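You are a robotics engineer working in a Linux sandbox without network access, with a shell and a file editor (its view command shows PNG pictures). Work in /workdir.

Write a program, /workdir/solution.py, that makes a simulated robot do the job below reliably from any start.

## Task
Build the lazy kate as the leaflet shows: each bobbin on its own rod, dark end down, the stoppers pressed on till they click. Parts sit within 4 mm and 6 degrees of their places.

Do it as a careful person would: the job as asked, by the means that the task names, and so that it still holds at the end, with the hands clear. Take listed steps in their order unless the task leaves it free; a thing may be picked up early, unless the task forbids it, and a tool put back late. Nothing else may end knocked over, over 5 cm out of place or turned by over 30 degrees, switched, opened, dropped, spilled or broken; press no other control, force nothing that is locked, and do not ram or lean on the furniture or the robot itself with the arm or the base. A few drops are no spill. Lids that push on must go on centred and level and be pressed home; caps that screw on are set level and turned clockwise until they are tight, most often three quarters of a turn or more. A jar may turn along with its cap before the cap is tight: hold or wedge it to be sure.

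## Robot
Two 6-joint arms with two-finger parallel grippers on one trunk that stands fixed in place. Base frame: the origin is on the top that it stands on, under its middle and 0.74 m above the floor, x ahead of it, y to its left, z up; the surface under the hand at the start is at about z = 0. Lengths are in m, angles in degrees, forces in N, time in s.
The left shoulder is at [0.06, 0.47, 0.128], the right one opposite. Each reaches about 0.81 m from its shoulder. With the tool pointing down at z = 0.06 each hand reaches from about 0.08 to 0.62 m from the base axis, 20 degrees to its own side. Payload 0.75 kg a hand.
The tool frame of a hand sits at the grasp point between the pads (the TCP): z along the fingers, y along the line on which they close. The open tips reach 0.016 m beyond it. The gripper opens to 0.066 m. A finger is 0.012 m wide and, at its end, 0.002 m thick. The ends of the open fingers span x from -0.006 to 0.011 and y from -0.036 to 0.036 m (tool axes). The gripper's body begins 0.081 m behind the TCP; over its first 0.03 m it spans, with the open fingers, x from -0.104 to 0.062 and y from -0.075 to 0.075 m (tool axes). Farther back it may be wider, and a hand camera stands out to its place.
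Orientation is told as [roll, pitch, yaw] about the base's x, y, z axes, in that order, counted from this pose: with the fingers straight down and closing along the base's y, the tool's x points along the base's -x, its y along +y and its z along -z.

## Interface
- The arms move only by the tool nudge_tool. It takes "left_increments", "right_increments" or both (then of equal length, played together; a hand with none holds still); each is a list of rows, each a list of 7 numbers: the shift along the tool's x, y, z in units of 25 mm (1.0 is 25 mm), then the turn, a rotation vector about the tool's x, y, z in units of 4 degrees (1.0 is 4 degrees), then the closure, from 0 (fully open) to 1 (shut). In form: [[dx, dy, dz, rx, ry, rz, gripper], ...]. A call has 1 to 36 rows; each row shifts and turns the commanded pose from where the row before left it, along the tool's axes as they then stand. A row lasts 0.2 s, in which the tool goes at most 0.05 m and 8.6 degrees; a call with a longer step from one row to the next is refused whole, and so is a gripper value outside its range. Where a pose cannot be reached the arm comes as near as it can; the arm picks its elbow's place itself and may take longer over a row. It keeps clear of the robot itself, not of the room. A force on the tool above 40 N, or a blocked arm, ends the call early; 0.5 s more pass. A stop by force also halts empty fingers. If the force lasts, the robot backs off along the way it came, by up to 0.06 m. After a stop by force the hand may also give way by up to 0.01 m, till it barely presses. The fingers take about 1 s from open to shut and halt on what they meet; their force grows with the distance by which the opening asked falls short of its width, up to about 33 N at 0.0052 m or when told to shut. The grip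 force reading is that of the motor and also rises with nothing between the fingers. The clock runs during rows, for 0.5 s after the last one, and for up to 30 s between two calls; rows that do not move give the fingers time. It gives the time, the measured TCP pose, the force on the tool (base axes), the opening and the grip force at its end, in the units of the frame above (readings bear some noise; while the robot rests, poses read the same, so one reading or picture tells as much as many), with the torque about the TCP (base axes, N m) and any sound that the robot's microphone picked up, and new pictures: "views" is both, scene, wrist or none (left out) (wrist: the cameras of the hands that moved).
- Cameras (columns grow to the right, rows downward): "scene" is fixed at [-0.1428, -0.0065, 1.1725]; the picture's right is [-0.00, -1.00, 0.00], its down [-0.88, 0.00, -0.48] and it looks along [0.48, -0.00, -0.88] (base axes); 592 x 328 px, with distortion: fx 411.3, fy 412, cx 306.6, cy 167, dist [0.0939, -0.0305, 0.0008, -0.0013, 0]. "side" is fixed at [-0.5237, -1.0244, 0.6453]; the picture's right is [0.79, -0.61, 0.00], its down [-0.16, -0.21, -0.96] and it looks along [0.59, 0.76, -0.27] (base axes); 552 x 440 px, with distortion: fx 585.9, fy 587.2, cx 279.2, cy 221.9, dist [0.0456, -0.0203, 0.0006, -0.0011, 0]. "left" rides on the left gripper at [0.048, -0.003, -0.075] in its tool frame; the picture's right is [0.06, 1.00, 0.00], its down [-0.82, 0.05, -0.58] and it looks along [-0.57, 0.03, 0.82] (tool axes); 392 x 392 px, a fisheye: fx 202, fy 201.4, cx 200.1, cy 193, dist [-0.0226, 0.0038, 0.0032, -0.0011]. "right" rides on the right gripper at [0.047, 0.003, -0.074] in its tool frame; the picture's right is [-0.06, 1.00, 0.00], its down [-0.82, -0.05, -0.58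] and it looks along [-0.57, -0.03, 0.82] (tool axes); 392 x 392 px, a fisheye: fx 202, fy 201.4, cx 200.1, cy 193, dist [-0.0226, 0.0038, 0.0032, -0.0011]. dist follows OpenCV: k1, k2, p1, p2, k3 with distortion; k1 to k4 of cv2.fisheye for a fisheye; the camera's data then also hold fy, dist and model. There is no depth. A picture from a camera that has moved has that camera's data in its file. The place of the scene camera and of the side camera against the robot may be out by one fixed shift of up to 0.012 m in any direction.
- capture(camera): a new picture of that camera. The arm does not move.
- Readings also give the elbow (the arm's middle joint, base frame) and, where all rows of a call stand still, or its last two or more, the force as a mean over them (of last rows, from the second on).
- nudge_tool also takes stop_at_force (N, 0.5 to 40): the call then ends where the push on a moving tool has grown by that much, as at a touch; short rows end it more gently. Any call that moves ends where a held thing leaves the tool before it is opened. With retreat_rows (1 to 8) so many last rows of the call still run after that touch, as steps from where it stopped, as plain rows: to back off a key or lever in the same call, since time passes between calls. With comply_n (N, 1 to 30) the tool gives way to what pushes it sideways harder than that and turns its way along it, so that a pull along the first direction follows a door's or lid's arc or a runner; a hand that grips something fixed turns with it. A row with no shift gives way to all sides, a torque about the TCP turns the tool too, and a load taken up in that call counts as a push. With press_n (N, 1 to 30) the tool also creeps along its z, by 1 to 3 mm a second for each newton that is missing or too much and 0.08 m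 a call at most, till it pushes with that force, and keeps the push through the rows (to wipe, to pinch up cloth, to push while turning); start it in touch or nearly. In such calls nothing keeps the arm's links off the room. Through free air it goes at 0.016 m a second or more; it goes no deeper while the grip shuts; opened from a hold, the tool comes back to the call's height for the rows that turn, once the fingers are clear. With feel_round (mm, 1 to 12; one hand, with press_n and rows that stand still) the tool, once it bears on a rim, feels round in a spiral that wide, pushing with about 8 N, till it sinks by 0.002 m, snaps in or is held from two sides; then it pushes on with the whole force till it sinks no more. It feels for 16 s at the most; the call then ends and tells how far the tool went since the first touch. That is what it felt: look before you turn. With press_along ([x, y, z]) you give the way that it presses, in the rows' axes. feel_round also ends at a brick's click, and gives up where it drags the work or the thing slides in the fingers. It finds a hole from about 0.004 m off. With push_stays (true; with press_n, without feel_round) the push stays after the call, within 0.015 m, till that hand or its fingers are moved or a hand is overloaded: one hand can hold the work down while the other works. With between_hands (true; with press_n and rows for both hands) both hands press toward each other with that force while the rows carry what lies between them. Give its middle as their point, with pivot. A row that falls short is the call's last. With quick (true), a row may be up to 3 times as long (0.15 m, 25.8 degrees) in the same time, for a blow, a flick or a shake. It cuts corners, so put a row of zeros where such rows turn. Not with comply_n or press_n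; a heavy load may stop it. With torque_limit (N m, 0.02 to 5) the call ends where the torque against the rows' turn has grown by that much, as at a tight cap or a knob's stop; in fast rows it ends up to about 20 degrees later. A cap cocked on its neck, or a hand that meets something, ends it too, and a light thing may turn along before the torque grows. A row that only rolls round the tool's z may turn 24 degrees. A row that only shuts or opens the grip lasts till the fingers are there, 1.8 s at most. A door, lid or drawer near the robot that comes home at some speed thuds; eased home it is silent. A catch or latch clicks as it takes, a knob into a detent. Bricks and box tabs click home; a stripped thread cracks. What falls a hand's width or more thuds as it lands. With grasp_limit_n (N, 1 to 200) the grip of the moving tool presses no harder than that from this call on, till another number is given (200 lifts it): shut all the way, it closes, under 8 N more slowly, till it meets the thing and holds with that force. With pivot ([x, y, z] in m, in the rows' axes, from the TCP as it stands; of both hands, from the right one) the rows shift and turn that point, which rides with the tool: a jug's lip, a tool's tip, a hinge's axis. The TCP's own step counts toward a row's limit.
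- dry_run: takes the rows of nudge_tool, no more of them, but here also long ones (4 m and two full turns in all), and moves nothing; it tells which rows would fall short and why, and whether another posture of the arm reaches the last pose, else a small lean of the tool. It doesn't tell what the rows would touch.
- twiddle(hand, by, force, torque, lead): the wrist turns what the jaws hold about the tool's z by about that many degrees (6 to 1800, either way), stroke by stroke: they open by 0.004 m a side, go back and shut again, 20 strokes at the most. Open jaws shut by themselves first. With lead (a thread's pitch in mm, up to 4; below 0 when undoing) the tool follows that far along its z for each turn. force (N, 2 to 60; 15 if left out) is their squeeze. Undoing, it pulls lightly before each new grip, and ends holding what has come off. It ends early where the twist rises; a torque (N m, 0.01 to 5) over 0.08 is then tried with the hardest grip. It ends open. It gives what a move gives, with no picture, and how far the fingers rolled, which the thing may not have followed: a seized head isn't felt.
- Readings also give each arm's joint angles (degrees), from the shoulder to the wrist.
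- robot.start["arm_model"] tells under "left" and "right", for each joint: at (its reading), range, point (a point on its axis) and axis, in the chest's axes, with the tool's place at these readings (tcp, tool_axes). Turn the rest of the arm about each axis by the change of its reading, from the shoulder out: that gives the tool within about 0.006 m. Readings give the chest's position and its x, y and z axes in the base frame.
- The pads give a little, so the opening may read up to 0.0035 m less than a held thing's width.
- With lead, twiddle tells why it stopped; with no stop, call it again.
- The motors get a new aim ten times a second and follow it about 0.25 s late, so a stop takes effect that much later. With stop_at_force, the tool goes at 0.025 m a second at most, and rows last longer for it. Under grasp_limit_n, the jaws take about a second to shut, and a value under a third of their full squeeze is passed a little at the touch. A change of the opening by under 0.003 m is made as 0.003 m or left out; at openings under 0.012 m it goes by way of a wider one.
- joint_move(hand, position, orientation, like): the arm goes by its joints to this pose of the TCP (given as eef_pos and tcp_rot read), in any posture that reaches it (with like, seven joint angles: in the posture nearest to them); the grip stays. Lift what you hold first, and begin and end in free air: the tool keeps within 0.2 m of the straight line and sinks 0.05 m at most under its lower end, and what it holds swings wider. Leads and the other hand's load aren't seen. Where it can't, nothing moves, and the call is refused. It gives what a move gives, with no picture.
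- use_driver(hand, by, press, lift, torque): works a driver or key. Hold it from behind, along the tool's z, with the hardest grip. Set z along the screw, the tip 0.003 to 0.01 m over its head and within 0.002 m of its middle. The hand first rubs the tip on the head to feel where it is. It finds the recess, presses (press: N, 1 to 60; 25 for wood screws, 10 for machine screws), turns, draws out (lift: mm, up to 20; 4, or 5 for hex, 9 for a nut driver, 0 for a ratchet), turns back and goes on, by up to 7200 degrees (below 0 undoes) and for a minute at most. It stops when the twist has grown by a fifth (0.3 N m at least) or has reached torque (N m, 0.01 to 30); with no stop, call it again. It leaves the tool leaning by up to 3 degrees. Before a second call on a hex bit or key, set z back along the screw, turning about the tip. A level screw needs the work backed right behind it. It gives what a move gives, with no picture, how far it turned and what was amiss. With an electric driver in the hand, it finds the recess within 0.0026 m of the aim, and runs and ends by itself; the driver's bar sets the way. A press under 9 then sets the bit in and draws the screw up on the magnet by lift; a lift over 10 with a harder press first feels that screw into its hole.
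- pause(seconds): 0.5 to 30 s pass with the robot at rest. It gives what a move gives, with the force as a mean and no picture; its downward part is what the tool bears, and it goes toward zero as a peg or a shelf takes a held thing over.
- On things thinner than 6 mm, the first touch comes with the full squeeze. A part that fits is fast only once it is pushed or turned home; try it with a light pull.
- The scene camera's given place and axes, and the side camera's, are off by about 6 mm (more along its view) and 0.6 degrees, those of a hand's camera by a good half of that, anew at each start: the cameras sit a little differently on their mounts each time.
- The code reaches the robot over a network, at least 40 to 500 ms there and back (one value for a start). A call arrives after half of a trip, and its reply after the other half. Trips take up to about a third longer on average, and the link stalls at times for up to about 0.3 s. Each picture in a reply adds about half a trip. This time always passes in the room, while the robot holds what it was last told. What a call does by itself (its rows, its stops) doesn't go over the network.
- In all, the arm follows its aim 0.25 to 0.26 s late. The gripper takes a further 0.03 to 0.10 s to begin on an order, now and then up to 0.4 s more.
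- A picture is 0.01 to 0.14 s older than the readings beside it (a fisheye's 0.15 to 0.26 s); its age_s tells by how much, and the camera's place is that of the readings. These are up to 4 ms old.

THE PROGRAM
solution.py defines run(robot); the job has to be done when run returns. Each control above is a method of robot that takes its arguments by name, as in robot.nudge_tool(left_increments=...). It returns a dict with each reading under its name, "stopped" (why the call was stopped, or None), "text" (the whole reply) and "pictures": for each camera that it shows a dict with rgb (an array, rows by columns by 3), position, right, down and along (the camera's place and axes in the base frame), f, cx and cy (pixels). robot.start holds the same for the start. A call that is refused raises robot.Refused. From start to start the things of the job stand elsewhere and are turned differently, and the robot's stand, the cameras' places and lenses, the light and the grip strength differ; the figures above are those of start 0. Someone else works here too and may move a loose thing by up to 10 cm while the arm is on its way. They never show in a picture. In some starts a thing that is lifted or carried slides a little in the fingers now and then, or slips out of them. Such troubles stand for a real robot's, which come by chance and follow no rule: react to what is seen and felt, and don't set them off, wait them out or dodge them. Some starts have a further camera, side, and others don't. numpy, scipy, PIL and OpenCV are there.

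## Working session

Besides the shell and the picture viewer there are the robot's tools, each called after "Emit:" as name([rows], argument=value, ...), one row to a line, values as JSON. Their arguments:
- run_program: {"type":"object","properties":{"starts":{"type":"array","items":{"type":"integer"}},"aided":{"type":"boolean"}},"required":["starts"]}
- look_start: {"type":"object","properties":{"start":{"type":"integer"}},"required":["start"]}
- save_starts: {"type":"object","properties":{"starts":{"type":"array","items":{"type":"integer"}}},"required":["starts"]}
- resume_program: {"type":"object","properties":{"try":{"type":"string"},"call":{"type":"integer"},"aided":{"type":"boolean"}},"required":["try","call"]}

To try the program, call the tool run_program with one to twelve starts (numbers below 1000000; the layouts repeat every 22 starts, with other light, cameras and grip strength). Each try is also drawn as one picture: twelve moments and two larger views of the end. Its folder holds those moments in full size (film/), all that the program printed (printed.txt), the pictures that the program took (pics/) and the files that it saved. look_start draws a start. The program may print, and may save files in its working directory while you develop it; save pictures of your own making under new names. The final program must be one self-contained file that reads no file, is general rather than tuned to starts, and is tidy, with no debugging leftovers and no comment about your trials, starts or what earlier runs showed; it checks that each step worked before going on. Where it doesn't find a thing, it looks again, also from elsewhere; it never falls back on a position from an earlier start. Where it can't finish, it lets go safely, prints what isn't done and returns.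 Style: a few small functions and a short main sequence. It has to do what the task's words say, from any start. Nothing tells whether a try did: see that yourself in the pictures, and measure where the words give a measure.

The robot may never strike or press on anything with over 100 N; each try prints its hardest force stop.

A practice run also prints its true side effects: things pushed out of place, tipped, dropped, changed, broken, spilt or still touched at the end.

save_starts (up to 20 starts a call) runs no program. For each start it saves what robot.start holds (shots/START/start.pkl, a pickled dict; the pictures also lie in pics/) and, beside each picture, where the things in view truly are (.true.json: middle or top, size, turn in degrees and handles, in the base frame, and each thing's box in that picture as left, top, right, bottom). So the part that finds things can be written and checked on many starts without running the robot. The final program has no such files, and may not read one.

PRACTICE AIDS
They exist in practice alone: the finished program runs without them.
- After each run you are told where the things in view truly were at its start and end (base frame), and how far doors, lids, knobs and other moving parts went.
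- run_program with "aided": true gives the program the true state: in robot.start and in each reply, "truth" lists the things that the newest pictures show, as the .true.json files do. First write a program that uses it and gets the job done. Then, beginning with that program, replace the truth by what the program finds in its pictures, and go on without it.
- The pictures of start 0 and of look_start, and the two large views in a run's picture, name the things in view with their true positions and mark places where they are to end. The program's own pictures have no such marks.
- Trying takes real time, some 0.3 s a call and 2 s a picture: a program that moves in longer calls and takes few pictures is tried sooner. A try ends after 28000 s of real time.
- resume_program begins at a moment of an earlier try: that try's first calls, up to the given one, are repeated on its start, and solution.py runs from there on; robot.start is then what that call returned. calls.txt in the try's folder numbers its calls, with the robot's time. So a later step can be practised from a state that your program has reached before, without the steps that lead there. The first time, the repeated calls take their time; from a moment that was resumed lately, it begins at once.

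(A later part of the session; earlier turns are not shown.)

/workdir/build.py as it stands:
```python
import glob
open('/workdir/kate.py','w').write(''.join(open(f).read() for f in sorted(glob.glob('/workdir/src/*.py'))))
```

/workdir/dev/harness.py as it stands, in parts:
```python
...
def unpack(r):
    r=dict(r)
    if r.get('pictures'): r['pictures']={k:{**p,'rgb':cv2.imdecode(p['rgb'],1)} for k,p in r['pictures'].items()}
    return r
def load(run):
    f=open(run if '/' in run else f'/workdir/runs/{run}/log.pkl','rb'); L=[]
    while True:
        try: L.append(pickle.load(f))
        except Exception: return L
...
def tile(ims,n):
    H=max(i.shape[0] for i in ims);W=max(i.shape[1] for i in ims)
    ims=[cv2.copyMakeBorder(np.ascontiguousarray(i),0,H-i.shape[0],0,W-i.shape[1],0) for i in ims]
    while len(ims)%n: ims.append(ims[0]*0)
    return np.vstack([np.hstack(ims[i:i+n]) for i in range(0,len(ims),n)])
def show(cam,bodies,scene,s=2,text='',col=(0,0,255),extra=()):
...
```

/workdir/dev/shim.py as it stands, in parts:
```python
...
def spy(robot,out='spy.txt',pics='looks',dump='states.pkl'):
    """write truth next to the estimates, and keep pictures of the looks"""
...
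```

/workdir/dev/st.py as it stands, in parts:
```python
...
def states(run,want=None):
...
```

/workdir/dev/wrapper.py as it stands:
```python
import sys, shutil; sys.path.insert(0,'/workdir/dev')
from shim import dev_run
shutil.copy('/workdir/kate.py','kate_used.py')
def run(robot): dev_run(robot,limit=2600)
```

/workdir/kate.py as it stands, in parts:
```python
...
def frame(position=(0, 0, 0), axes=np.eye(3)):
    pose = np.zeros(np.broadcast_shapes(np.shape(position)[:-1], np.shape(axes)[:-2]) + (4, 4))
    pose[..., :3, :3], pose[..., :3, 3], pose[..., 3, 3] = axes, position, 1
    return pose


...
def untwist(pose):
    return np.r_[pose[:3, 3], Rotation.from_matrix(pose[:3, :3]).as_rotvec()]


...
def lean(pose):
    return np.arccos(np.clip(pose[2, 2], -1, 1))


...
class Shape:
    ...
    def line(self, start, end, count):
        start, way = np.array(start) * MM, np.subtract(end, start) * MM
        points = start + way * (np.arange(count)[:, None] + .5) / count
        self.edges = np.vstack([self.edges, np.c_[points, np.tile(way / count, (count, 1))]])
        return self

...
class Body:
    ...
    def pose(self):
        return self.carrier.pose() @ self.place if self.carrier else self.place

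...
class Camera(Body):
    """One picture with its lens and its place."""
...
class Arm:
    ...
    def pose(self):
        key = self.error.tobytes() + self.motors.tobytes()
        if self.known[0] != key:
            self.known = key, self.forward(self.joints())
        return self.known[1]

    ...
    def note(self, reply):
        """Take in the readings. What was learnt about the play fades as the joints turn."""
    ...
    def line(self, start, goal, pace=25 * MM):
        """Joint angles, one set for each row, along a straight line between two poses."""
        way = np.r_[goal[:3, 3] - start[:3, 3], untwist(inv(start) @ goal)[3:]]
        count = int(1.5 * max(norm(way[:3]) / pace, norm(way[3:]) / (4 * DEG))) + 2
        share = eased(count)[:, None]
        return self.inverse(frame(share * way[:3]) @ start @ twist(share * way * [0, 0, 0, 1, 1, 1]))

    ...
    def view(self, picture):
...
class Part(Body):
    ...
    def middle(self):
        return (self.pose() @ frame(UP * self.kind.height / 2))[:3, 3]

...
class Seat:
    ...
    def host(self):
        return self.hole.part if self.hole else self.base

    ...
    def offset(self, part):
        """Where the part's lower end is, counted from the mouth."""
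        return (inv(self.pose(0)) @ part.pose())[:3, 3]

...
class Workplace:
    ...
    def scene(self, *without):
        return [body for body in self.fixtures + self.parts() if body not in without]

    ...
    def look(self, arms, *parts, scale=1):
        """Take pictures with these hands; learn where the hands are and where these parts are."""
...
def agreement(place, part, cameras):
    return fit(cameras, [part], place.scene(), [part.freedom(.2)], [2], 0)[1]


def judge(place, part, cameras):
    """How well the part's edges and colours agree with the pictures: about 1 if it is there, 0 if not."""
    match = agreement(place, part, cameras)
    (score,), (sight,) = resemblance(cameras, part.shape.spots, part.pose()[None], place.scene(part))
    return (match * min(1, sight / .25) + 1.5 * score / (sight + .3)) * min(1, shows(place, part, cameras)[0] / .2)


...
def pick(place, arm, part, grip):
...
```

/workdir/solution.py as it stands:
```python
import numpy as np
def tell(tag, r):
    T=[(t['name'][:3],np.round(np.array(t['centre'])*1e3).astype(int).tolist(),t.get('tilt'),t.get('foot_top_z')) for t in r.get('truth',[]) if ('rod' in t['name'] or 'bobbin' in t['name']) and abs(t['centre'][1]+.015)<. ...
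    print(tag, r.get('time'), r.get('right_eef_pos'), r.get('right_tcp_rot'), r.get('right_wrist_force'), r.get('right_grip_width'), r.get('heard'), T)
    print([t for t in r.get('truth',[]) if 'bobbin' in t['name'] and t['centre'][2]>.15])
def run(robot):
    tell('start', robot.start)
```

View /workdir/v/a.jpg

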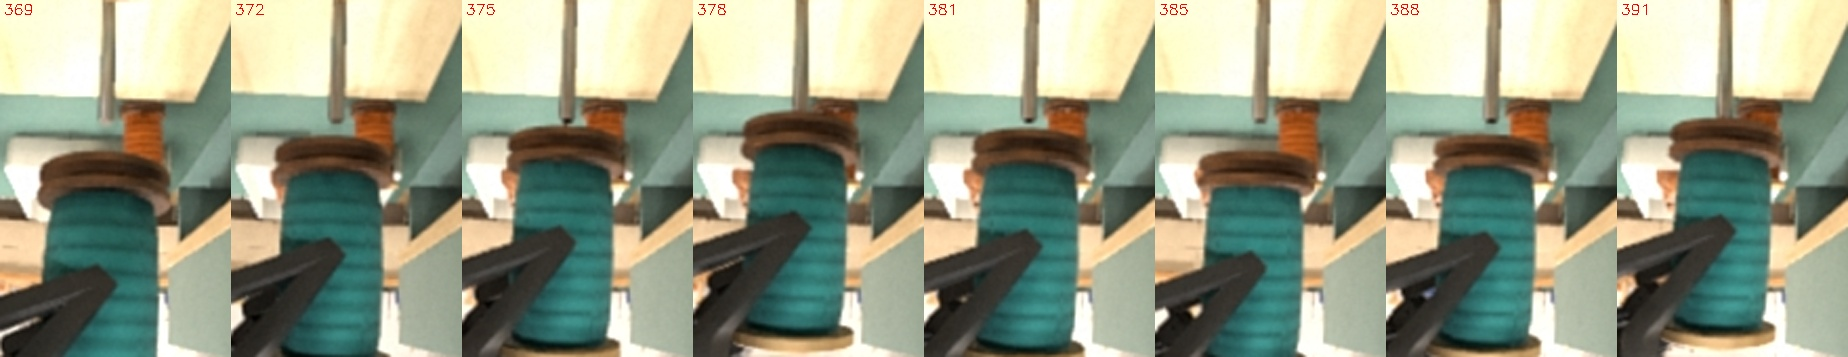

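Emit:
resume_program(try="027_start208", call=349, aided=true)

```text
start 208: the program ran to its end; ended at 709 s after 0 calls; force stops 0; side effects: kate bobbin teal is still touched; picture: runs/031_start208/film.png
truly, at the start (base frame, m): steel rod middle [0.365, 0.255, 0.088], turned -90.0 degrees; felt brake pad middle [0.275, 0.24, 0.021], turned -90.0 degrees; spinning bobbin middle [0.383, -0.299, 0.054], turned 124.0 degrees; steel rod middle [0.365, 0.31, 0.088], turned -90.0 degrees; felt brake pad middle [0.275, 0.308, 0.021], turned -90.0 degrees; spinning bobbin middle [0.229, -0.13, 0.059], turned 70.0 degrees; steel rod middle [0.365, 0.365, 0.088], turned -90.0 degrees; felt brake pad middle [0.275, 0.376, 0.021], turned -90.0 degrees; spinning bobbin middle [0.471, -0.012, 0.054], turned 8.0 degrees; wooden stopper middle [0.151, 0.136, 0.012], turned -156.0 degrees; wooden stopper middle [0.118, 0.048, 0.013], turned -155.0 degrees; wooden stopper middle [0.245, -0.049, 0.022], turned -81.0 degrees; napkin basket middle [0.32, -0.56, 0.025], turned -90.0 degrees; yellow t-shirt middle [0.324, 0.734, 0.039], its own corners (two of the hem, then the upper outer ends) [[0.265, 0.728, 0.006], [0.306, 0.733, 0.005], [0.361, 0.636, 0.005], [0.278, 0.81, 0.005]], the middle of its top edge [0.417, 0.727, 0.005], 20% lying open; shirt basket middle [0.32, 0.732, 0.025], turned -90.0 degrees
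truly, at the end (base frame, m): steel rod middle [0.326, -0.014, 0.092], turned -141.0 degrees; felt brake pad middle [0.325, -0.016, 0.043], turned -103.0 degrees; spinning bobbin middle [0.384, -0.3, 0.054], turned 124.0 degrees; steel rod middle [0.325, 0.07, 0.092], turned 179.0 degrees; felt brake pad middle [0.325, 0.07, 0.043], turned -102.0 degrees; spinning bobbin middle [0.324, 0.071, 0.097], turned 123.0 degrees; steel rod middle [0.325, 0.155, 0.092], turned -42.0 degrees; felt brake pad middle [0.325, 0.156, 0.043], turned 31.0 degrees; spinning bobbin middle [0.328, -0.043, 0.213], turned 2.0 degrees; wooden stopper middle [0.151, 0.136, 0.012], turned -156.0 degrees; wooden stopper middle [0.118, 0.048, 0.013], turned -155.0 degrees; wooden stopper middle [0.245, -0.049, 0.022], turned -81.0 degrees; lazy kate base middle [0.325, 0.07, 0.024], turned -90.0 degrees; lazy kate board middle [0.325, 0.07, 0.016], turned -90.0 degrees; leaflet middle [0.519, 0.062, 0.473], turned -89.0 degrees
start 708.7 [0.316, -0.0455, 0.2153] [-18.0, 45.5, -172.9] [0.3, -0.2, 4.8] 0.0426 None [('ste', [326, -14, 92], 1, [0.017, 0.167]), ('spi', [328, -43, 213], 10, [0.158, 0.268])]
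[{'name': 'spinning bobbin', 'centre': [0.328, -0.043, 0.213], 'size': [0.056, 0.056, 0.1], 'yaw': 2.0, 'tilt': 10, 'foot_top_z': [0.158, 0.268]}]
```

```bash
cd /workdir; cp dev/wrapper.py solution.py; cat > dev/held.py <<'E'
"""held.py RUN...: for each insert of a bobbin: grip, looks needed, worst tilt and error against the rod's error"""
import sys,glob,re,os,numpy as np
for run in sys.argv[1:]:
  for d in sorted(glob.glob(f'/workdir/runs/{run}*')):
    if not os.path.exists(d+'/spy.txt'): continue
    out=[]; cur=None
    for l in open(d+'/spy.txt'):
        if 'PICK' in l: pick=re.search(r'PICK (\S+).* (left|right) .*grip (\S+) az (\S+)',l).groups()
        if 'INSERT' in l: cur=[] if 'bobbin' in l else None
        if cur is not None and 'look lr' in l and '@' in l:
            m=re.findall(r'l([\d.]+)/(\d+) e\[([^\]]*)\]',l)
            if len(m)==2:
                e=[np.array(x[2].split(),float) for x in m]; off=np.array(re.search(r'@\[([^\]]*)\]',l).group(1).split(),float)
                if off[2]>-10: cur.append((int(m[0][1]),np.linalg.norm((e[0]-e[1])[:2])))
        if cur is not None and ('SEATED' in l or 'TROUBLE' in l):
            if cur: out.append(f'{pick[0][:2]} {pick[1][0]} g{pick[2]} n{len(cur)} t{max(c[0] for c in cur[1:] or cur)} e{max(c[1] for c in cur):.1f}')
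            cur=None
    print(os.path.basename(d),' | '.join(out))
E
python3 dev/held.py 026 025 020
```

```text
026_start100 gr l g45 n9 t2 e2.3 | te r g45 n3 t0 e0.5 | or l g45 n3 t0 e1.3
026_start101 gr l g45 n4 t1 e1.1 | te r g55 n4 t0 e0.9 | or l g35 n4 t1 e1.1
026_start105 gr l g45 n4 t1 e1.4 | te r g35 n5 t1 e0.7 | or l g45 n4 t0 e0.9
026_start107 gr l g45 n6 t3 e2.7 | te r g55 n3 t1 e1.4 | or l g35 n3 t0 e0.9
026_start108 gr r g55 n4 t1 e1.3 | te r g45 n4 t1 e0.8 | or l g45 n4 t0 e0.7
026_start109 gr l g45 n4 t1 e0.6 | te r g35 n4 t1 e0.9 | or l g45 n6 t1 e1.7
026_start117 gr l g45 n4 t1 e1.6 | te r g45 n5 t1 e1.6 | or l g45 n5 t1 e0.5
026_start90 gr l g45 n4 t0 e0.9 | te r g45 n5 t2 e1.2 | or l g45 n4 t0 e1.1
026_start91 gr l g45 n4 t1 e1.8 | te r g45 n4 t0 e0.9 | or l g55 n4 t1 e0.5
026_start96 gr l g45 n4 t1 e1.1 | te r g45 n3 t1 e0.8 | or l g35 n4 t0 e1.0
026_start97 gr l g45 n4 t1 e0.6 | te r g45 n4 t0 e0.9 | or l g35 n3 t0 e1.3
026_start99 gr l g45 n4 t1 e0.6 | te r g45 n9 t2 e1.9 | or l g35 n5 t0 e0.8
025_start102 gr l g45 n4 t1 e0.6 | or l g45 n5 t1 e1.0
025_start104 gr r g45 n4 t1 e1.3 | te r g45 n5 t1 e1.7 | or l g45 n4 t1 e1.1
025_start71 gr l g45 n5 t1 e0.9 | te r g45 n4 t1 e1.0 | or l g55 n5 t0 e0.8
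025_start76 gr l g45 n4 t1 e0.9 | te r g45 n5 t2 e2.3 | or l g35 n3 t1 e1.0
025_start81 gr l g45 n4 t1 e1.5 | te r g35 n4 t0 e0.9 | or l g35 n5 t1 e0.6
025_start82 gr r g45 n4 t1 e1.0 | te r g45 n5 t1 e0.7 | or l g35 n4 t1 e0.4
025_start84 gr l g45 n4 t0 e0.9 | te r g45 n5 t0 e0.5 | or l g35 n4 t1 e0.6
025_start86 
025_start88 gr l g45 n4 t1 e1.0 | te r g90 n5 t1 e2.3 | or l g45 n5 t1 e1.5
025_start89 gr l g45 n3 t1 e0.9 | te r g45 n4 t1 e1.1 | or l g55 n5 t0 e0.6
025_start94 te r g45 n5 t1 e0.6 | or r g55 n4 t1 e1.5
025_start95 
020_start46 gr l g45 n4 t0 e0.8 | te r g45 n26 t5 e3.1 | or l g35 n5 t0 e0.8
020_start48 gr l g45 n6 t2 e2.4 | te r g45 n7 t1 e1.1 | or l g45 n4 t1 e0.9
020_start50 gr l g45 n6 t1 e1.8 | te r g45 n3 t0 e0.9 | or l g45 n5 t0 e0.5
020_start54 gr l g45 n4 t1 e1.4 | te r g45 n4 t0 e0.8 | or l g45 n6 t0 e1.3
020_start57 gr l g45 n4 t1 e0.8 | te r g55 n8 t2 e1.5 | or l g45 n3 t0 e1.3
020_start58 gr l g45 n5 t1 e1.0 | te r g35 n4 t1 e1.0 | or l g35 n4 t1 e0.4
020_start59 gr l g45 n5 t1 e1.2 | te r g35 n3 t0 e1.7 | or l g35 n4 t0 e0.8
020_start60 
020_start61 gr l g45 n4 t1 e1.3 | te r g45 n4 t4 e0.5 | or l g45 n4 t1 e0.7
020_start62 gr l g45 n4 t2 e0.9 | te r g45 n4 t0 e0.4 | or l g45 n4 t1 e0.9
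020_start63 gr l g45 n4 t1 e1.2 | te r g45 n4 t0 e1.0 | or l g45 n4 t0 e0.7
020_start65 gr l g45 n4 t1 e1.0 | te r g35 n4 t1 e0.9 | or l g45 n3 t1 e0.8
```

Emit:
run_program(starts=[208], aided=true)

```text
start 208: the program ran to its end; ended at 2010 s after 941 calls; force stops 0; side effects: none; picture: runs/032_start208/film.png
truly, at the start (base frame, m): steel rod middle [0.365, 0.255, 0.088], turned -90.0 degrees; felt brake pad middle [0.275, 0.24, 0.021], turned -90.0 degrees; spinning bobbin middle [0.383, -0.299, 0.054], turned 124.0 degrees; steel rod middle [0.365, 0.31, 0.088], turned -90.0 degrees; felt brake pad middle [0.275, 0.308, 0.021], turned -90.0 degrees; spinning bobbin middle [0.229, -0.13, 0.059], turned 70.0 degrees; steel rod middle [0.365, 0.365, 0.088], turned -90.0 degrees; felt brake pad middle [0.275, 0.376, 0.021], turned -90.0 degrees; spinning bobbin middle [0.471, -0.012, 0.054], turned 8.0 degrees; wooden stopper middle [0.151, 0.136, 0.012], turned -156.0 degrees; wooden stopper middle [0.118, 0.048, 0.013], turned -155.0 degrees; wooden stopper middle [0.245, -0.049, 0.022], turned -81.0 degrees; napkin basket middle [0.32, -0.56, 0.025], turned -90.0 degrees; yellow t-shirt middle [0.324, 0.734, 0.039], its own corners (two of the hem, then the upper outer ends) [[0.265, 0.728, 0.006], [0.306, 0.733, 0.005], [0.361, 0.636, 0.005], [0.278, 0.81, 0.005]], the middle of its top edge [0.417, 0.727, 0.005], 20% lying open; shirt basket middle [0.32, 0.732, 0.025], turned -90.0 degrees
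truly, at the end (base frame, m): steel rod middle [0.325, -0.015, 0.092], turned -141.0 degrees; felt brake pad middle [0.325, 0.069, 0.043], turned -82.0 degrees; spinning bobbin middle [0.325, 0.155, 0.097], turned 41.0 degrees; steel rod middle [0.325, 0.07, 0.092], turned -179.0 degrees; felt brake pad middle [0.326, 0.154, 0.043], turned 149.0 degrees; spinning bobbin middle [0.326, 0.071, 0.097], turned 125.0 degrees; steel rod middle [0.325, 0.155, 0.092], turned -50.0 degrees; felt brake pad middle [0.325, -0.015, 0.043], turned 12.0 degrees; spinning bobbin middle [0.325, -0.014, 0.097], turned -39.0 degrees; wooden stopper middle [0.325, 0.155, 0.168], turned -127.0 degrees; wooden stopper middle [0.325, 0.07, 0.168], turned -135.0 degrees; wooden stopper middle [0.325, -0.015, 0.168], turned -102.0 degrees; napkin basket middle [0.32, -0.56, 0.025], turned -90.0 degrees; lazy kate board middle [0.325, 0.07, 0.016], turned -90.0 degrees; lazy kate base middle [0.325, 0.07, 0.024], turned -90.0 degrees; leaflet middle [0.519, 0.062, 0.473], turned -89.0 degrees
Trying again, as the stopper is not where it should be.
Trying again, as the stopper is not where it should be.
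Trying again, as the stopper is not where it should be.
Trying again, as the stopper is not where it should be.
Trying again, as the stopper is not where it should be.
Trying again, as the stopper is not where it should be.
Trying again, as the stopper is not where it should be.
Trying again, as the stopper is not where it should be.
Trying again, as the stopper is not where it should be.
Trying again, as the stopper is not where it should be.
Trying again, as the stopper is not where it should be.
Trying again, as the stopper is not where it should be.
Trying again, as the stopper is not where it should be.
Trying again, as the stopper is not where it should be.
Not done: the left stopper.
```

```bash
cd /workdir; cp kate_027.py solution.py; cat dev/st.py; cat runs/027_start208/pics/370_right.json; grep -n "PICK\|INSERT\|way" runs/032_start208/spy.txt | grep -A2 bobbin | cut -c1-150; python3 dev/held.py 032
```

```text
"""load the states dumped before each look"""
from shim import *
def states(run,want=None):
    f=open(f'/workdir/runs/{run}/states.pkl','rb')
    while True:
        try: n,P,arms,parts,k,pics,truth=pickle.load(f)
        except EOFError: return
        if want and not want(n): continue
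        P.board.shape,P.base.shape=BOARD,BASE
        for o in (P,*P.arms): o.__dict__.setdefault('gains',1)
        for p in P.kit: p.shape={'rod':ROD,'felt pad':PAD,'stopper':STOPPER}.get(p.name) or bobbin_shape(p.name.split()[0]); p.votes=np.zeros(18); p.kind={'rod':RODS,'felt pad':PADS,'stopper':STOPPERS}.get(p.name,BOBBINS)
        shots={a:unpack({'pictures':p})['pictures'][a.hand] for a,p in zip(P.arms,pics) if p}
        yield n,P,arms,parts,k,shots,truth
{"position": [0.3007, -0.0259, 0.3313], "right": [0.3213, -0.9428, -0.0886], "down": [-0.9411, -0.3076, -0.14], "along": [0.1048, 0.1284, -0.9862], "f": 202.0, "cx": 200.1, "cy": 193.0, "fy": 201.4, "dist": [-0.0226, 0.0038, 0.0032, -0.0011], "model": "fisheye", "age_s": 0.207}17:[21 40s] PICK teal bobbin right [447.  -9.  54.] grip 55 az -11 tilt 46 least 1
27:[36 102s]   way 0 az -11
32:[46 115s] PICK rod left [341. 259.  88.] grip 45 az 10 tilt 45 least 1
--
138:[299 632s] PICK grey bobbin left [ 204. -126.   59.] grip 45 az -61 tilt 45 least 1
147:[313 670s] INSERT the middle grey bobbin
148:[315 678s]   way 0 az -0
159:[345 728s] PICK teal bobbin right [  71. -172.   50.] grip 45 az 130 tilt 45 least 1
168:[357 756s] INSERT the right teal bobbin
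169:[359 762s]   way 0 az 80
179:[386 809s] PICK orange bobbin right [ 360. -296.   53.] grip 45 az -29 tilt 37 least 1
189:[402 862s]   way 0 az 150
194:[412 875s] PICK orange bobbin left [ 76. -94.  51.] grip 45 az -123 tilt 45 least 1
203:[424 904s] INSERT the left orange bobbin
204:[427 914s]   way 0 az -29
215:[457 966s] PICK stopper left [220. -45.  21.] grip 40 az -40 tilt 40 least 1
032_start208 gr l g45 n4 t1 e1.2 | te r g45 n4 t0 e1.3 | or l g45 n4 t0 e1.2
```

```bash
cd /workdir; cat > dev/redo.py <<'E'
"""feed the saved pictures of a self-contained run to the estimator"""
from st import *
import json
MOUNT={}
def picture(run,name):
    p=json.load(open(f'/workdir/runs/{run}/pics/{name}.json')); p['rgb']=cv2.imread(f'/workdir/runs/{run}/pics/{name}.png')[...,::-1].copy(); return p
def nominal(logrun):
    s=load(logrun)[0][2]
    for h in ('left','right'):
        T=frame(s[h+'_eef_pos'],Rotation.from_euler('xyz',s[h+'_tcp_rot'],degrees=True).as_matrix()@DOWN)
        MOUNT[h]=inv(T)@Camera(unpack(s)['pictures'][h]).place
def feed(run,arm,name,width):
    p=picture(run,name); T=Camera(p).place@inv(MOUNT[arm.hand])
    arm.note({arm.hand+'_eef_pos':T[:3,3],arm.hand+'_tcp_rot':Rotation.from_matrix(T[:3,:3]@DOWN).as_euler('xyz',degrees=True),arm.hand+'_grip_width':width,arm.hand+'_wrist_force':[0,0,0],'pictures':{arm.hand:p}})
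Arm.camera=lambda a:a.view(a.reply['pictures'][a.hand])
E
cat > dev/r208.py <<'E'
from redo import *
nominal('032_start208'); R='027_start208'
n,P,*_=[s for s in states('032_start208',lambda n:335<=n<=345)][-1]
L,Rr=P.arms; teal=P.kit[7]; seat=P.steps[2][1]; print(n,teal.name,seat.name,[p.name for p in P.kit if p.seat])
n0,P0,*_=next(states('032_start208',lambda n:n>21)); teal.put(P0.kit[7].pose()); print(teal.middle()*1e3,lean(teal.pose())/DEG)
L.load=Rr.load=None; ims=[]
def say(tag,cams):
    print(tag,'mid',teal.middle()*1e3,'axis',teal.pose()[:3,2]/DEG,'off',seat.offset(teal)*1e3,'| err',(Rr.error[:6]+Rr.error[6:12])/DEG,'| in hand',teal.place[:3,3]*1e3,teal.place[:3,2]/DEG,'agree',[round(agreement(P,teal,[c]),2) for c in cams])
    ims.extend(show(c,P.scene(),P.scene(),1.2,tag) for c in cams)
for k in ('355','357','359'):
    feed(R,Rr,k+'_right',.066); say(k,P.look([Rr],teal,scale=2 if k=='355' else 1))
G=(TURNS[:,None]@BOBBINS.grips).reshape(-1,4,4); d=[norm(untwist(inv(Rr.pose())@teal.pose()@g)*[50,50,50,1,1,1]) for g in G]
i=int(np.argmin(d)); print('grip',i%len(BOBBINS.grips),d[i]); g=BOBBINS.grips[i%len(BOBBINS.grips)]
miss=(inv(Rr.pose())@teal.pose()@G[i])[:3,3]
teal.place,teal.carrier,Rr.load=frame(miss*(1,0,1))@inv(g),Rr,teal
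feed(R,Rr,'363_right',.0426); say('363',P.look([Rr],teal,scale=3))
for k in (369,372,375,378,381,385,388,391):
    feed(R,L,f'{k}_left',.066); feed(R,Rr,f'{k+1}_right',.0426); say(str(k),P.look(P.arms,teal,seat.host(),scale=3 if k in(369,381) else 1))
cv2.imwrite('/workdir/v/a.jpg',tile([ims[i] for i in (0,2,3,4,5,8,9,-2,-1)],5))
E
cd dev; OMP_NUM_THREADS=1 timeout 500 python3 r208.py
```

```text
344 teal bobbin the right teal bobbin ['rod', 'rod', 'rod', 'felt pad', 'felt pad', 'felt pad', 'grey bobbin']
[447.4  -8.7  53.9] 8.890255432884409
355 mid [446.9  -7.8  53.3] axis [10.3 -0.3 56.4] off [ 137.7    3.2 -164. ] | err [ 1.2  0.3 -0.1 -3.6  2.6  1.4] | in hand [437.9  -7.6   4.1] [10.3 -0.3 56.4] agree [np.float32(0.66)]
357 mid [446.9  -8.3  53.4] axis [10.  -0.1 56.4] off [ 138.     2.8 -164. ] | err [ 1.2  0.2 -0.1 -3.8  2.6  1.5] | in hand [438.2  -8.2   4.1] [10.  -0.1 56.4] agree [np.float32(0.65)]
359 mid [447.1  -8.6  53.5] axis [10.4 -0.  56.3] off [ 137.9    2.4 -163.7] | err [ 1.1  0.3 -0.  -3.9  2.5  1.6] | in hand [438.   -8.6   4.4] [10.4 -0.  56.3] agree [np.float32(0.74)]
grip 4 0.07296964571040691
363 mid [427.6  -8.7  97. ] axis [10.3  0.7 56.4] off [ 118.6    1.8 -120.2] | err [ 1.3  0.3 -0.2 -4.1  2.7  1.7] | in hand [-36.1   0.   41. ] [ 40.7   0.2 -40.4] agree [np.float32(0.7)]
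369 mid [300.5 -11.4 243.3] axis [-0.7  0.8 57.3] off [-0.8 14.3 24.2] | err [ 1.1  0.1  0.  -3.5  2.6  1.2] | in hand [-35.3   1.3  42. ] [ 40.1  -0.6 -40.9] agree [np.float32(0.77), np.float32(0.77)]
372 mid [301.1 -31.2 227.7] axis [ 0.5 -4.1 57.1] off [-1.3  2.3 10. ] | err [ 1.1  0.1 -0.1 -3.5  2.7  1.1] | in hand [-35.5   1.7  41.7] [ 40.3  -0.9 -40.8] agree [np.float32(0.71), np.float32(0.77)]
375 mid [301.4 -33.8 221.4] axis [-0.2 -6.1 57. ] off [-0.2  1.1  4.2] | err [ 1.2  0.1 -0.1 -3.5  2.7  1.2] | in hand [-35.5   2.3  41.6] [ 40.3  -1.2 -40.7] agree [np.float32(0.7), np.float32(0.79)]
378 mid [302.6 -32.9 215.2] axis [-0.7 -6.7 56.9] off [ 0.4  1.8 -2.2] | err [ 1.2  0.2 -0.1 -3.5  2.7  1.2] | in hand [-35.4   2.2  41.8] [ 40.2  -1.2 -40.8] agree [np.float32(0.73), np.float32(0.75)]
381 mid [302.8 -33.3 222.9] axis [-0.6 -6.5 56.9] off [1.6 5.6 5.4] | err [ 1.2  0.2  0.  -3.6  2.6  1.3] | in hand [-35.4   2.2  41.8] [ 40.2  -1.2 -40.8] agree [np.float32(0.71), np.float32(0.71)]
385 mid [301.  -40.2 229.6] axis [-0.1 -8.3 56.7] off [-0.7  4.  13. ] | err [ 1.2  0.1 -0.  -3.5  2.7  1.2] | in hand [-35.3   1.9  41.9] [ 40.1  -0.9 -40.9] agree [np.float32(0.71), np.float32(0.75)]
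388 mid [302.  -43.3 220.2] axis [-0.3 -8.7 56.6] off [0.3 0.1 4.3] | err [ 1.2  0.1 -0.1 -3.5  2.7  1.2] | in hand [-35.4   1.7  41.9] [ 40.2  -0.8 -40.9] agree [np.float32(0.73), np.float32(0.77)]
391 mid [303.8 -41.1 212.9] axis [-0.9 -9.2 56.5] off [ 1.8  1.8 -3.4] | err [ 1.2  0.2 -0.1 -3.5  2.7  1.1] | in hand [-35.3   2.   41.9] [ 40.1  -1.  -40.9] agree [np.float32(0.72), np.float32(0.75)]
```

View /workdir/v/a.jpg

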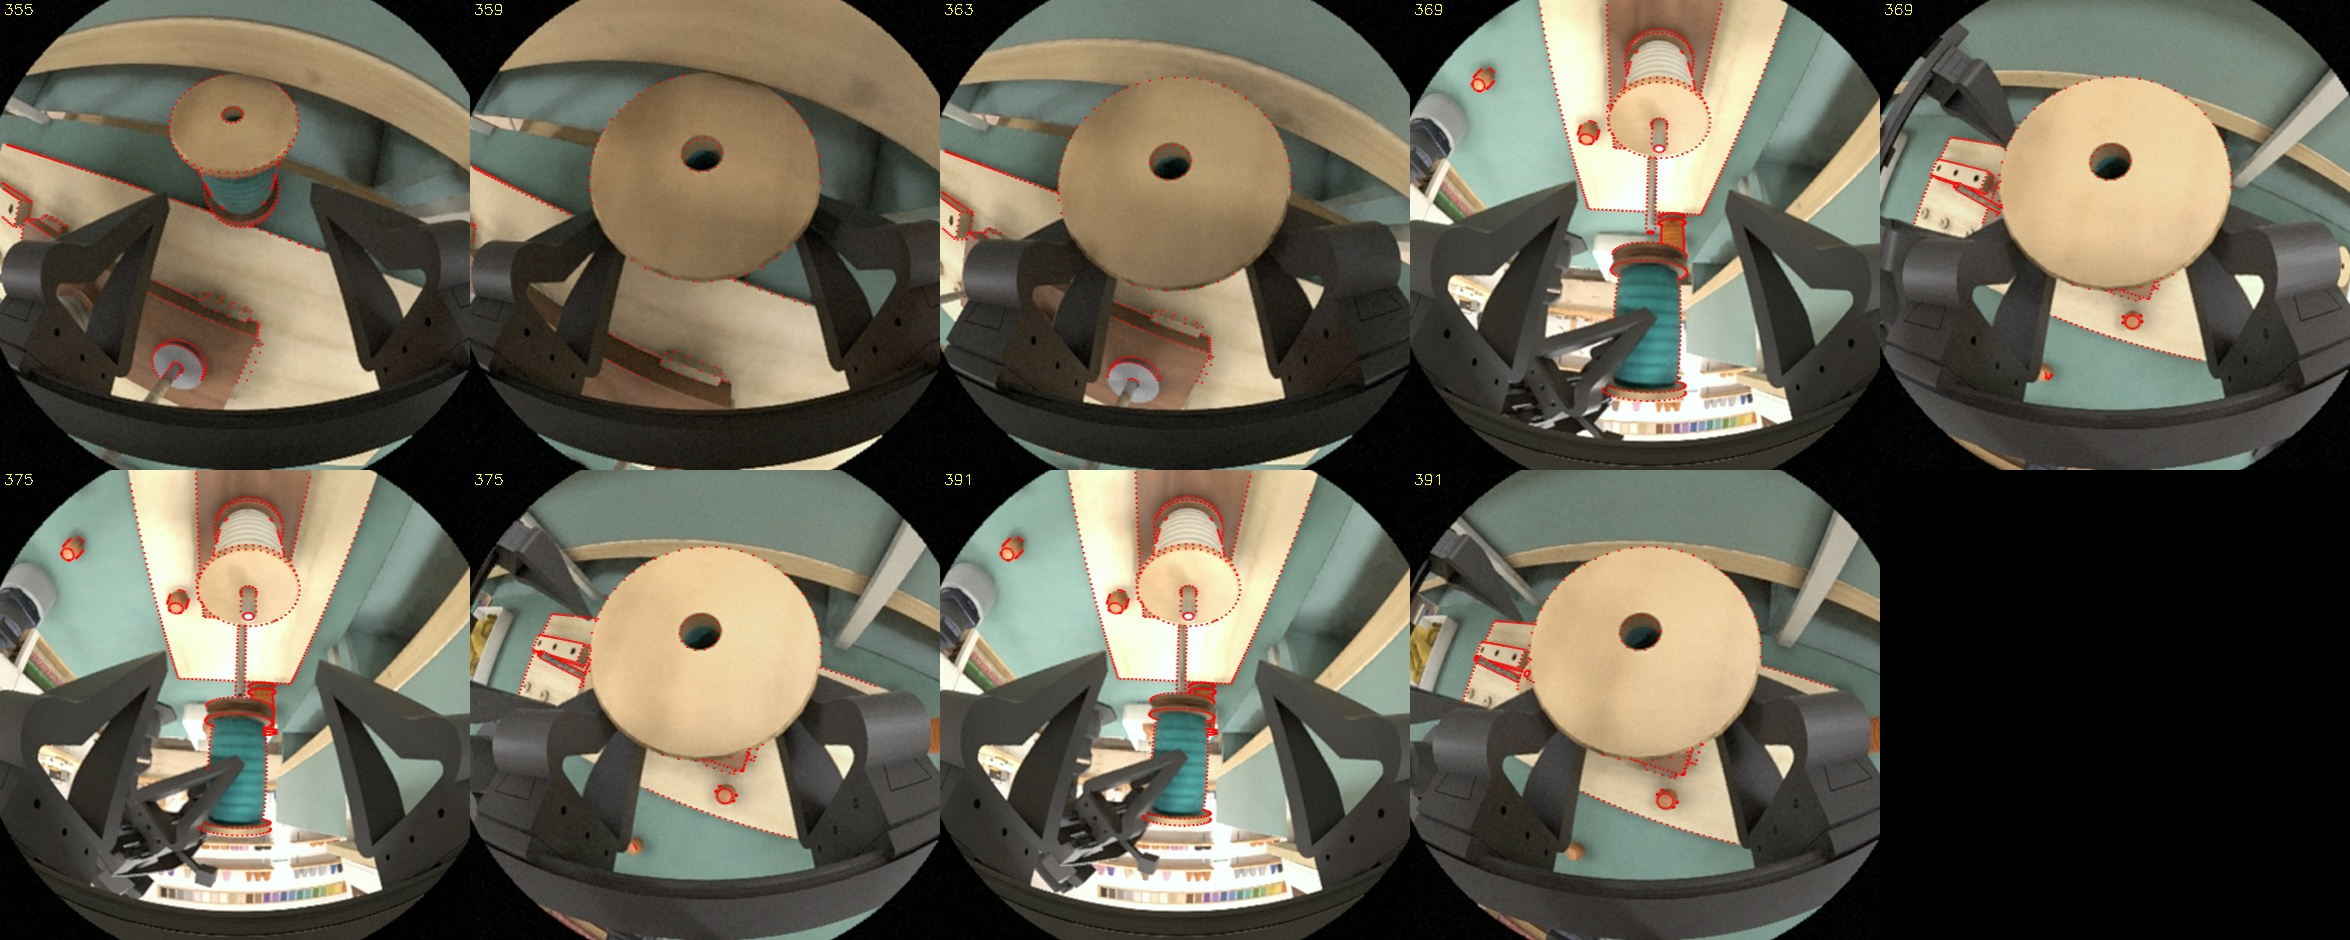

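```bash
cd /workdir
cat dev/ed.py; cat > dev/lastlook.py <<'E'
"""how well a held part agrees with the pictures at each look while it is lowered"""
from st import *
import glob
Arm.camera=lambda a:a.view(SH[a])
for run in sys.argv[1:]:
    out={}
    for n,P,arms,parts,k,SH,truth in states(run):
        if len(arms)==2 and parts and isinstance(parts[0].carrier,Arm) and parts[0].seat:
            out[(parts[0].name,parts[0].seat.y)]=(n,P,arms,parts,k,SH,truth)
    row=[]
    for (name,y),(n,P,arms,parts,k,SH,truth) in out.items():
        p=parts[0]; cams=P.look(arms,*parts,**k); o=p.seat.offset(p)*1e3
        row.append(f'{name.split()[-1][:3]} j{judge(P,p,cams):.2f} xy{norm(o[:2]):.1f} z{o[2]:.0f} l{lean(p.pose())/DEG:.0f}')
    print(run,' | '.join(row),flush=True)
E
cd dev; (OMP_NUM_THREADS=1 timeout 550 python3 lastlook.py 026_start{100,101,105,107} > /tmp/l1.txt 2>&1 &  OMP_NUM_THREADS=1 timeout 550 python3 lastlook.py 026_start{108,109,117} 032_start208 > /tmp/l2.txt 2>&1; wait); cat /tmp/l1.txt /tmp/l2.txt
```

```text
def sub(path,pairs):
    path='/workdir/src/'+path if '/' not in path else path
    s=open(path).read()
    for a,b in pairs:
        assert s.count(a)==1,(path,s.count(a),a)
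        s=s.replace(a,b)
    open(path,'w').write(s)
def between(path,start,end,new):
    path='/workdir/src/'+path
    s=open(path).read(); i=s.index(start); j=s.index(end,i+1) if end else len(s); open(path,'w').write(s[:i]+new+s[j:])
def build():
    import os; os.system('python3 /workdir/build.py')
026_start100 rod j0.53 xy0.8 z-20 l0 | rod j0.57 xy0.4 z-19 l1 | rod j0.86 xy0.7 z-18 l0 | pad j1.11 xy1.2 z-115 l0 | pad j1.16 xy0.7 z-114 l0 | pad j1.10 xy0.7 z-117 l0 | bob j0.73 xy0.3 z-120 l1 | bob j0.90 xy0.4 z-119 l0 | bob j0.93 xy0.4 z-118 l0 | sto j0.94 xy2.1 z-12 l0 | sto j0.79 xy0.8 z-13 l0 | sto j0.89 xy1.4 z-13 l0
026_start101 rod j0.63 xy0.8 z-21 l0 | rod j0.58 xy0.6 z-19 l1 | rod j0.86 xy0.4 z-21 l0 | pad j1.10 xy0.4 z-118 l0 | pad j1.05 xy0.8 z-115 l0 | pad j1.13 xy0.7 z-118 l0 | bob j0.76 xy0.8 z-118 l0 | bob j1.00 xy1.0 z-118 l0 | bob j0.99 xy1.3 z-119 l0 | sto j0.93 xy1.6 z-13 l0 | sto j1.05 xy0.6 z-11 l0 | sto j0.96 xy0.5 z-13 l0
026_start105 rod j0.71 xy0.3 z-19 l0 | rod j0.66 xy1.1 z-19 l1 | rod j0.77 xy0.4 z-20 l0 | pad j0.92 xy1.0 z-117 l0 | pad j1.05 xy0.6 z-117 l0 | pad j0.99 xy0.5 z-115 l0 | bob j0.76 xy1.0 z-119 l0 | bob j0.84 xy1.7 z-119 l0 | bob j0.98 xy0.6 z-119 l0 | sto j0.76 xy1.0 z-12 l0 | sto j0.81 xy0.6 z-11 l0 | sto j0.90 xy0.5 z-12 l1
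026_start107 rod j0.66 xy0.4 z-19 l1 | rod j0.75 xy26.8 z-25 l1 | rod j0.52 xy0.7 z-20 l0 | pad j0.88 xy0.9 z-101 l1 | pad j0.85 xy2.1 z-116 l2 | pad j0.88 xy0.7 z-117 l1 | bob j0.73 xy1.3 z-118 l0 | bob j0.99 xy0.5 z-117 l0 | bob j0.87 xy0.9 z-118 l1 | sto j0.68 xy2.1 z-12 l0 | sto j0.62 xy0.5 z-13 l1 | sto j0.86 xy0.3 z-11 l1
026_start108 rod j0.61 xy0.2 z-19 l1 | rod j0.62 xy0.8 z-20 l0 | rod j0.67 xy0.4 z-19 l0 | pad j1.12 xy0.4 z-117 l0 | pad j1.05 xy1.3 z-98 l1 | pad j1.06 xy0.7 z-98 l0 | bob j0.85 xy1.2 z-116 l0 | bob j0.94 xy1.2 z-117 l0 | bob j1.00 xy0.8 z-119 l0 | sto j0.95 xy1.7 z-13 l0 | sto j0.93 xy0.6 z-11 l0 | sto j0.86 xy0.6 z-10 l0
026_start109 rod j0.65 xy0.3 z-19 l0 | rod j0.55 xy0.5 z-19 l1 | rod j0.68 xy0.5 z-20 l1 | pad j1.05 xy0.3 z-73 l0 | pad j0.93 xy0.8 z-121 l0 | pad j0.93 xy0.7 z-116 l1 | bob j0.63 xy0.4 z-119 l0 | bob j0.90 xy1.3 z-119 l0 | bob j0.95 xy1.1 z-119 l0 | sto j0.90 xy1.6 z-12 l0 | sto j0.79 xy1.5 z-14 l0 | sto j0.89 xy0.5 z-12 l0
026_start117 rod j0.68 xy0.3 z-19 l0 | rod j0.53 xy0.4 z-20 l0 | rod j0.72 xy0.4 z-20 l1 | pad j0.97 xy0.5 z-73 l0 | pad j1.14 xy0.7 z-115 l0 | pad j0.88 xy0.3 z-117 l1 | bob j0.69 xy0.4 z-118 l0 | bob j0.93 xy0.8 z-119 l0 | bob j0.92 xy1.1 z-120 l0 | sto j0.78 xy1.6 z-12 l0 | sto j0.93 xy0.3 z-11 l0 | sto j1.05 xy2.2 z-13 l0
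032_start208 rod j0.81 xy0.9 z-21 l0 | rod j0.67 xy0.5 z-20 l0 | rod j0.68 xy0.5 z-19 l0 | pad j1.25 xy0.7 z-119 l0 | pad j1.12 xy1.0 z-116 l0 | pad j1.06 xy0.5 z-116 l0 | bob j0.73 xy0.9 z-119 l0 | bob j0.88 xy1.2 z-117 l0 | bob j1.01 xy0.7 z-120 l0 | sto j0.90 xy0.4 z-12 l0 | sto j1.05 xy2.2 z-13 l1 | sto j0.97 xy0.5 z-12 l1
```

```bash
cd /workdir; awk '/INSERT the middle rod/{f=1} f{print} /SEATED/{if(f)exit}' runs/026_start107/spy.txt | sed 's/  */ /g' | cut -c1-170; cat > dev/r107.py <<'E'
from st import *
Arm.camera=lambda a:a.view(SH[a])
run='026_start107'; S=[s for s in states(run,lambda n:n<140) if len(s[2])==2 and s[3] and isinstance(s[3][0].carrier,Arm) and s[3][0].seat and s[3][0].seat.y==0][-1]
import copy
for i in range(6):
    n,P,arms,parts,k,SH,truth=copy.deepcopy(S); p=parts[0]; before=[a.pose() for a in arms]; b=p.place
    cams=P.look(arms,*parts,**k)
    print(n,p.seat.offset(p)*1e3,[norm(a.pose()[:3,3]-x[:3,3])*1e3 for a,x in zip(arms,before)],untwist(p.place@inv(b))*1e3,'%.2f'%judge(P,p,cams))
cv2.imwrite('/workdir/v/a.jpg',tile([show(c,P.scene(),P.scene(),1.5) for c in cams],2))
E
cd dev; OMP_NUM_THREADS=1 timeout 300 python3 r107.py
```

```text
[79 182s] INSERT the middle rod
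[81 188s] way 0 az -40
[85 197s] look lr 1193 0.62 d 2 1 rod l0.4/1 e[ 1.9 -4.3 1.3] @[ 1.2 0.5 28.3] F[-0.1 1.6 -0.1]
[88 203s] look lr 1170 0.63 d 1 1 rod l0.2/1 e[ 1.8 -4.1 1.6] @[ 0.3 0.5 10.6] F[0.2 0.7 1.1]
[91 209s] look lr 1096 0.61 d 1 0 rod l0.2/1 e[ 1.8 -3.7 1.7] @[ 0.2 0.6 -5.3] F[ 0.6 -0.3 0.6]
[94 214s] in hand moved [-18.5 0.3 19.8 0.6 -0.5 -0.6] agree 0.53
[94 214s] look lr 1000 0.60 d 1 0 rod l1.0/0 e[ 23.3 -21.4 0.9] @[ 20.4 -17.3 -20.1] F[ 0.2 -1.5 1.7]
[98 222s] look lr 1297 0.62 d 1 0 rod l0.6/0 e[ 1.6 -4.8 0.9] 
[98 222s] SEATED ([0.325, 0.021, 0.092], 0, [0.017, 0.167]) False
94 [ -0.2   0.6 -19.2] [np.float64(0.32637309523892166), np.float64(0.05420441372015997)] [-0.5  0.   0.   0.6  0.6 -0.6] 0.58
94 [ 20.4 -17.3 -20. ] [np.float64(0.2671411433097612), np.float64(0.049781342590382444)] [-18.6   0.3  19.5   9.6  -4.8 -11.5] 0.79
94 [ 20.  -18.  -29.4] [np.float64(0.2290602349662654), np.float64(0.045270618682751236)] [-12.1  -0.2  26.1  14.8  -5.8 -14. ] 0.78
94 [ 20.2 -17.8 -21.2] [np.float64(0.2362551022884789), np.float64(0.04620388678793272)] [-17.9   0.   20.3  13.7  -6.1 -13.6] 0.77
94 [ 20.5 -17.3 -24. ] [np.float64(0.26085262342160315), np.float64(0.05051584520889471)] [-15.8   0.3  22.3   9.6  -5.  -10.1] 0.75
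94 [ 20.1 -17.9 -29.2] [np.float64(0.2330351939188964), np.float64(0.04593545493643904)] [-12.2  -0.1  26.   13.7  -5.8 -14.2] 0.78
```

View /workdir/v/a.jpg

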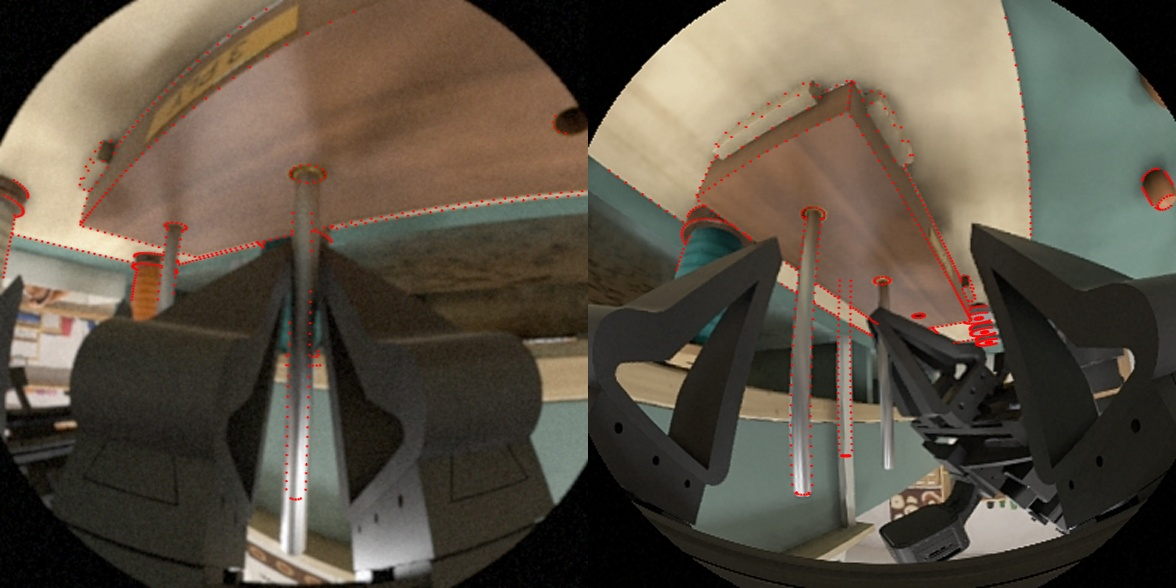

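```bash
cd /workdir; grep -h "in hand moved" runs/02[056]_*/spy.txt runs/032*/spy.txt | wc -l; for d in runs/026_* runs/025_* runs/032*; do awk -v d=$(basename $d) '/PICK/{p=$4" "$5; s="pick"} /INSERT/{s="ins"} /PUT/{s="put"} /in hand moved/{ line=$0; getline; match($0,/l[0-9.]+\/[0-9]+ e\[[^]]*\]/); e=substr($0,RSTART,RLENGTH); sub(/.*moved /,"",line); print d,p,s,line,e}' $d/spy.txt; done | sed 's/  */ /g' | python3 -c "
import sys,re,numpy as np
n=0
for l in sys.stdin:
    v=np.array(re.search(r'\[([^\]]*)\]',l).group(1).split(),float); n+=1
    if np.abs(v).max()>1.5: print(l.strip()[:150])
print(n)"
```

```text
199
026_start105 rod left ins [-2.1 -0. -1.9 0. -0.1 -0. ] agree 0.51 l0.3/1 e[-4. 4.2 4.4]
026_start105 rod left ins [-2.4 0. -2.2 -0. -0.2 -0. ] agree 0.55 l0.7/1 e[-4.4 4.3 3.7]
026_start105 rod left ins [-2.2 -0.1 -1.9 -0. -0.1 0. ] agree 0.61 l2.0/2 e[-4.8 4.1 4.5]
026_start105 rod left ins [-2. 0. -1.7 0. -0.1 -0. ] agree 0.55 l0.4/0 e[-4.1 4.6 4.2]
026_start105 stopper right ins [-0.4 -0.4 0.3 -0. 6.1 0. ] agree 0.55 l6.7/0 e[-5.5 4.1 -0.2]
026_start107 rod left ins [-18.5 0.3 19.8 0.6 -0.5 -0.6] agree 0.53 l1.0/0 e[ 23.3 -21.4 0.9]
026_start107 felt pad ins [ 0.4 0.3 0.3 0.1 3. -0.1] agree 0.47 l2.7/2 e[ 2.1 -3.1 -0.2]
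026_start107 felt pad ins [-0.3 0. -0.4 -0.1 -1.6 0.2] agree 0.61 l2.1/4 e[ 2.4 -2.7 -0.2]
026_start117 orange bobbin pick [20.3 0.2 9.7 2.9 2. -2.9] agree 0.71 l0.4/0 e[13.7 8.7 -0.6]
026_start90 felt pad ins [ 2. -0.4 0.6 0. -5.4 -0. ] agree 0.67 l5.6/6 e[ 9.2 -11. 1.5]
026_start97 stopper right pick [-0.8 -0. 1.7 0.1 5.8 -0.1] agree 0.52 l4.9/0 e[ -8.5 -12.8 -2.1]
026_start97 stopper right ins [ 0.6 -0.3 0.3 -0. -4.1 0. ] agree 0.68 l3.8/3 e[ -9.5 -14.4 -0.5]
026_start99 felt pad ins [ 0.6 1. 0.5 0. 2.6 -0.1] agree 0.72 l2.6/1 e[ -1.9 -11.2 -0.3]
025_start102 felt pad ins [ 1.4 0.1 0.6 0.2 -4.7 -0.3] agree 0.57 l4.4/5 e[10.6 10.2 1.2]
025_start104 felt pad ins [ 0.8 1.1 0.3 0.1 2.7 -0.1] agree 0.64 l2.9/1 e[-8.7 -7. 0.7]
025_start86 rod left ins [-2.3 -0. -2. 0. -0.1 -0. ] agree 0.52 l1.2/0 e[14.3 1.7 5.2]
025_start89 stopper right pick [-0.8 0.2 1.7 0.3 1.4 -0.2] agree 0.50 l1.3/4 e[ 1.1 -4.2 -3.2]
025_start94 rod left ins [-2.1 0.2 2.3 -0. -2.9 0. ] agree 0.52 l2.9/1 e[ 6.7 -6.5 1.5]
032_start208 stopper left ins [-1.1 -0.2 0.8 0. 4.6 0.1] agree 0.56 l6.2/2 e[-25.8 3.5 0.2]
118
```

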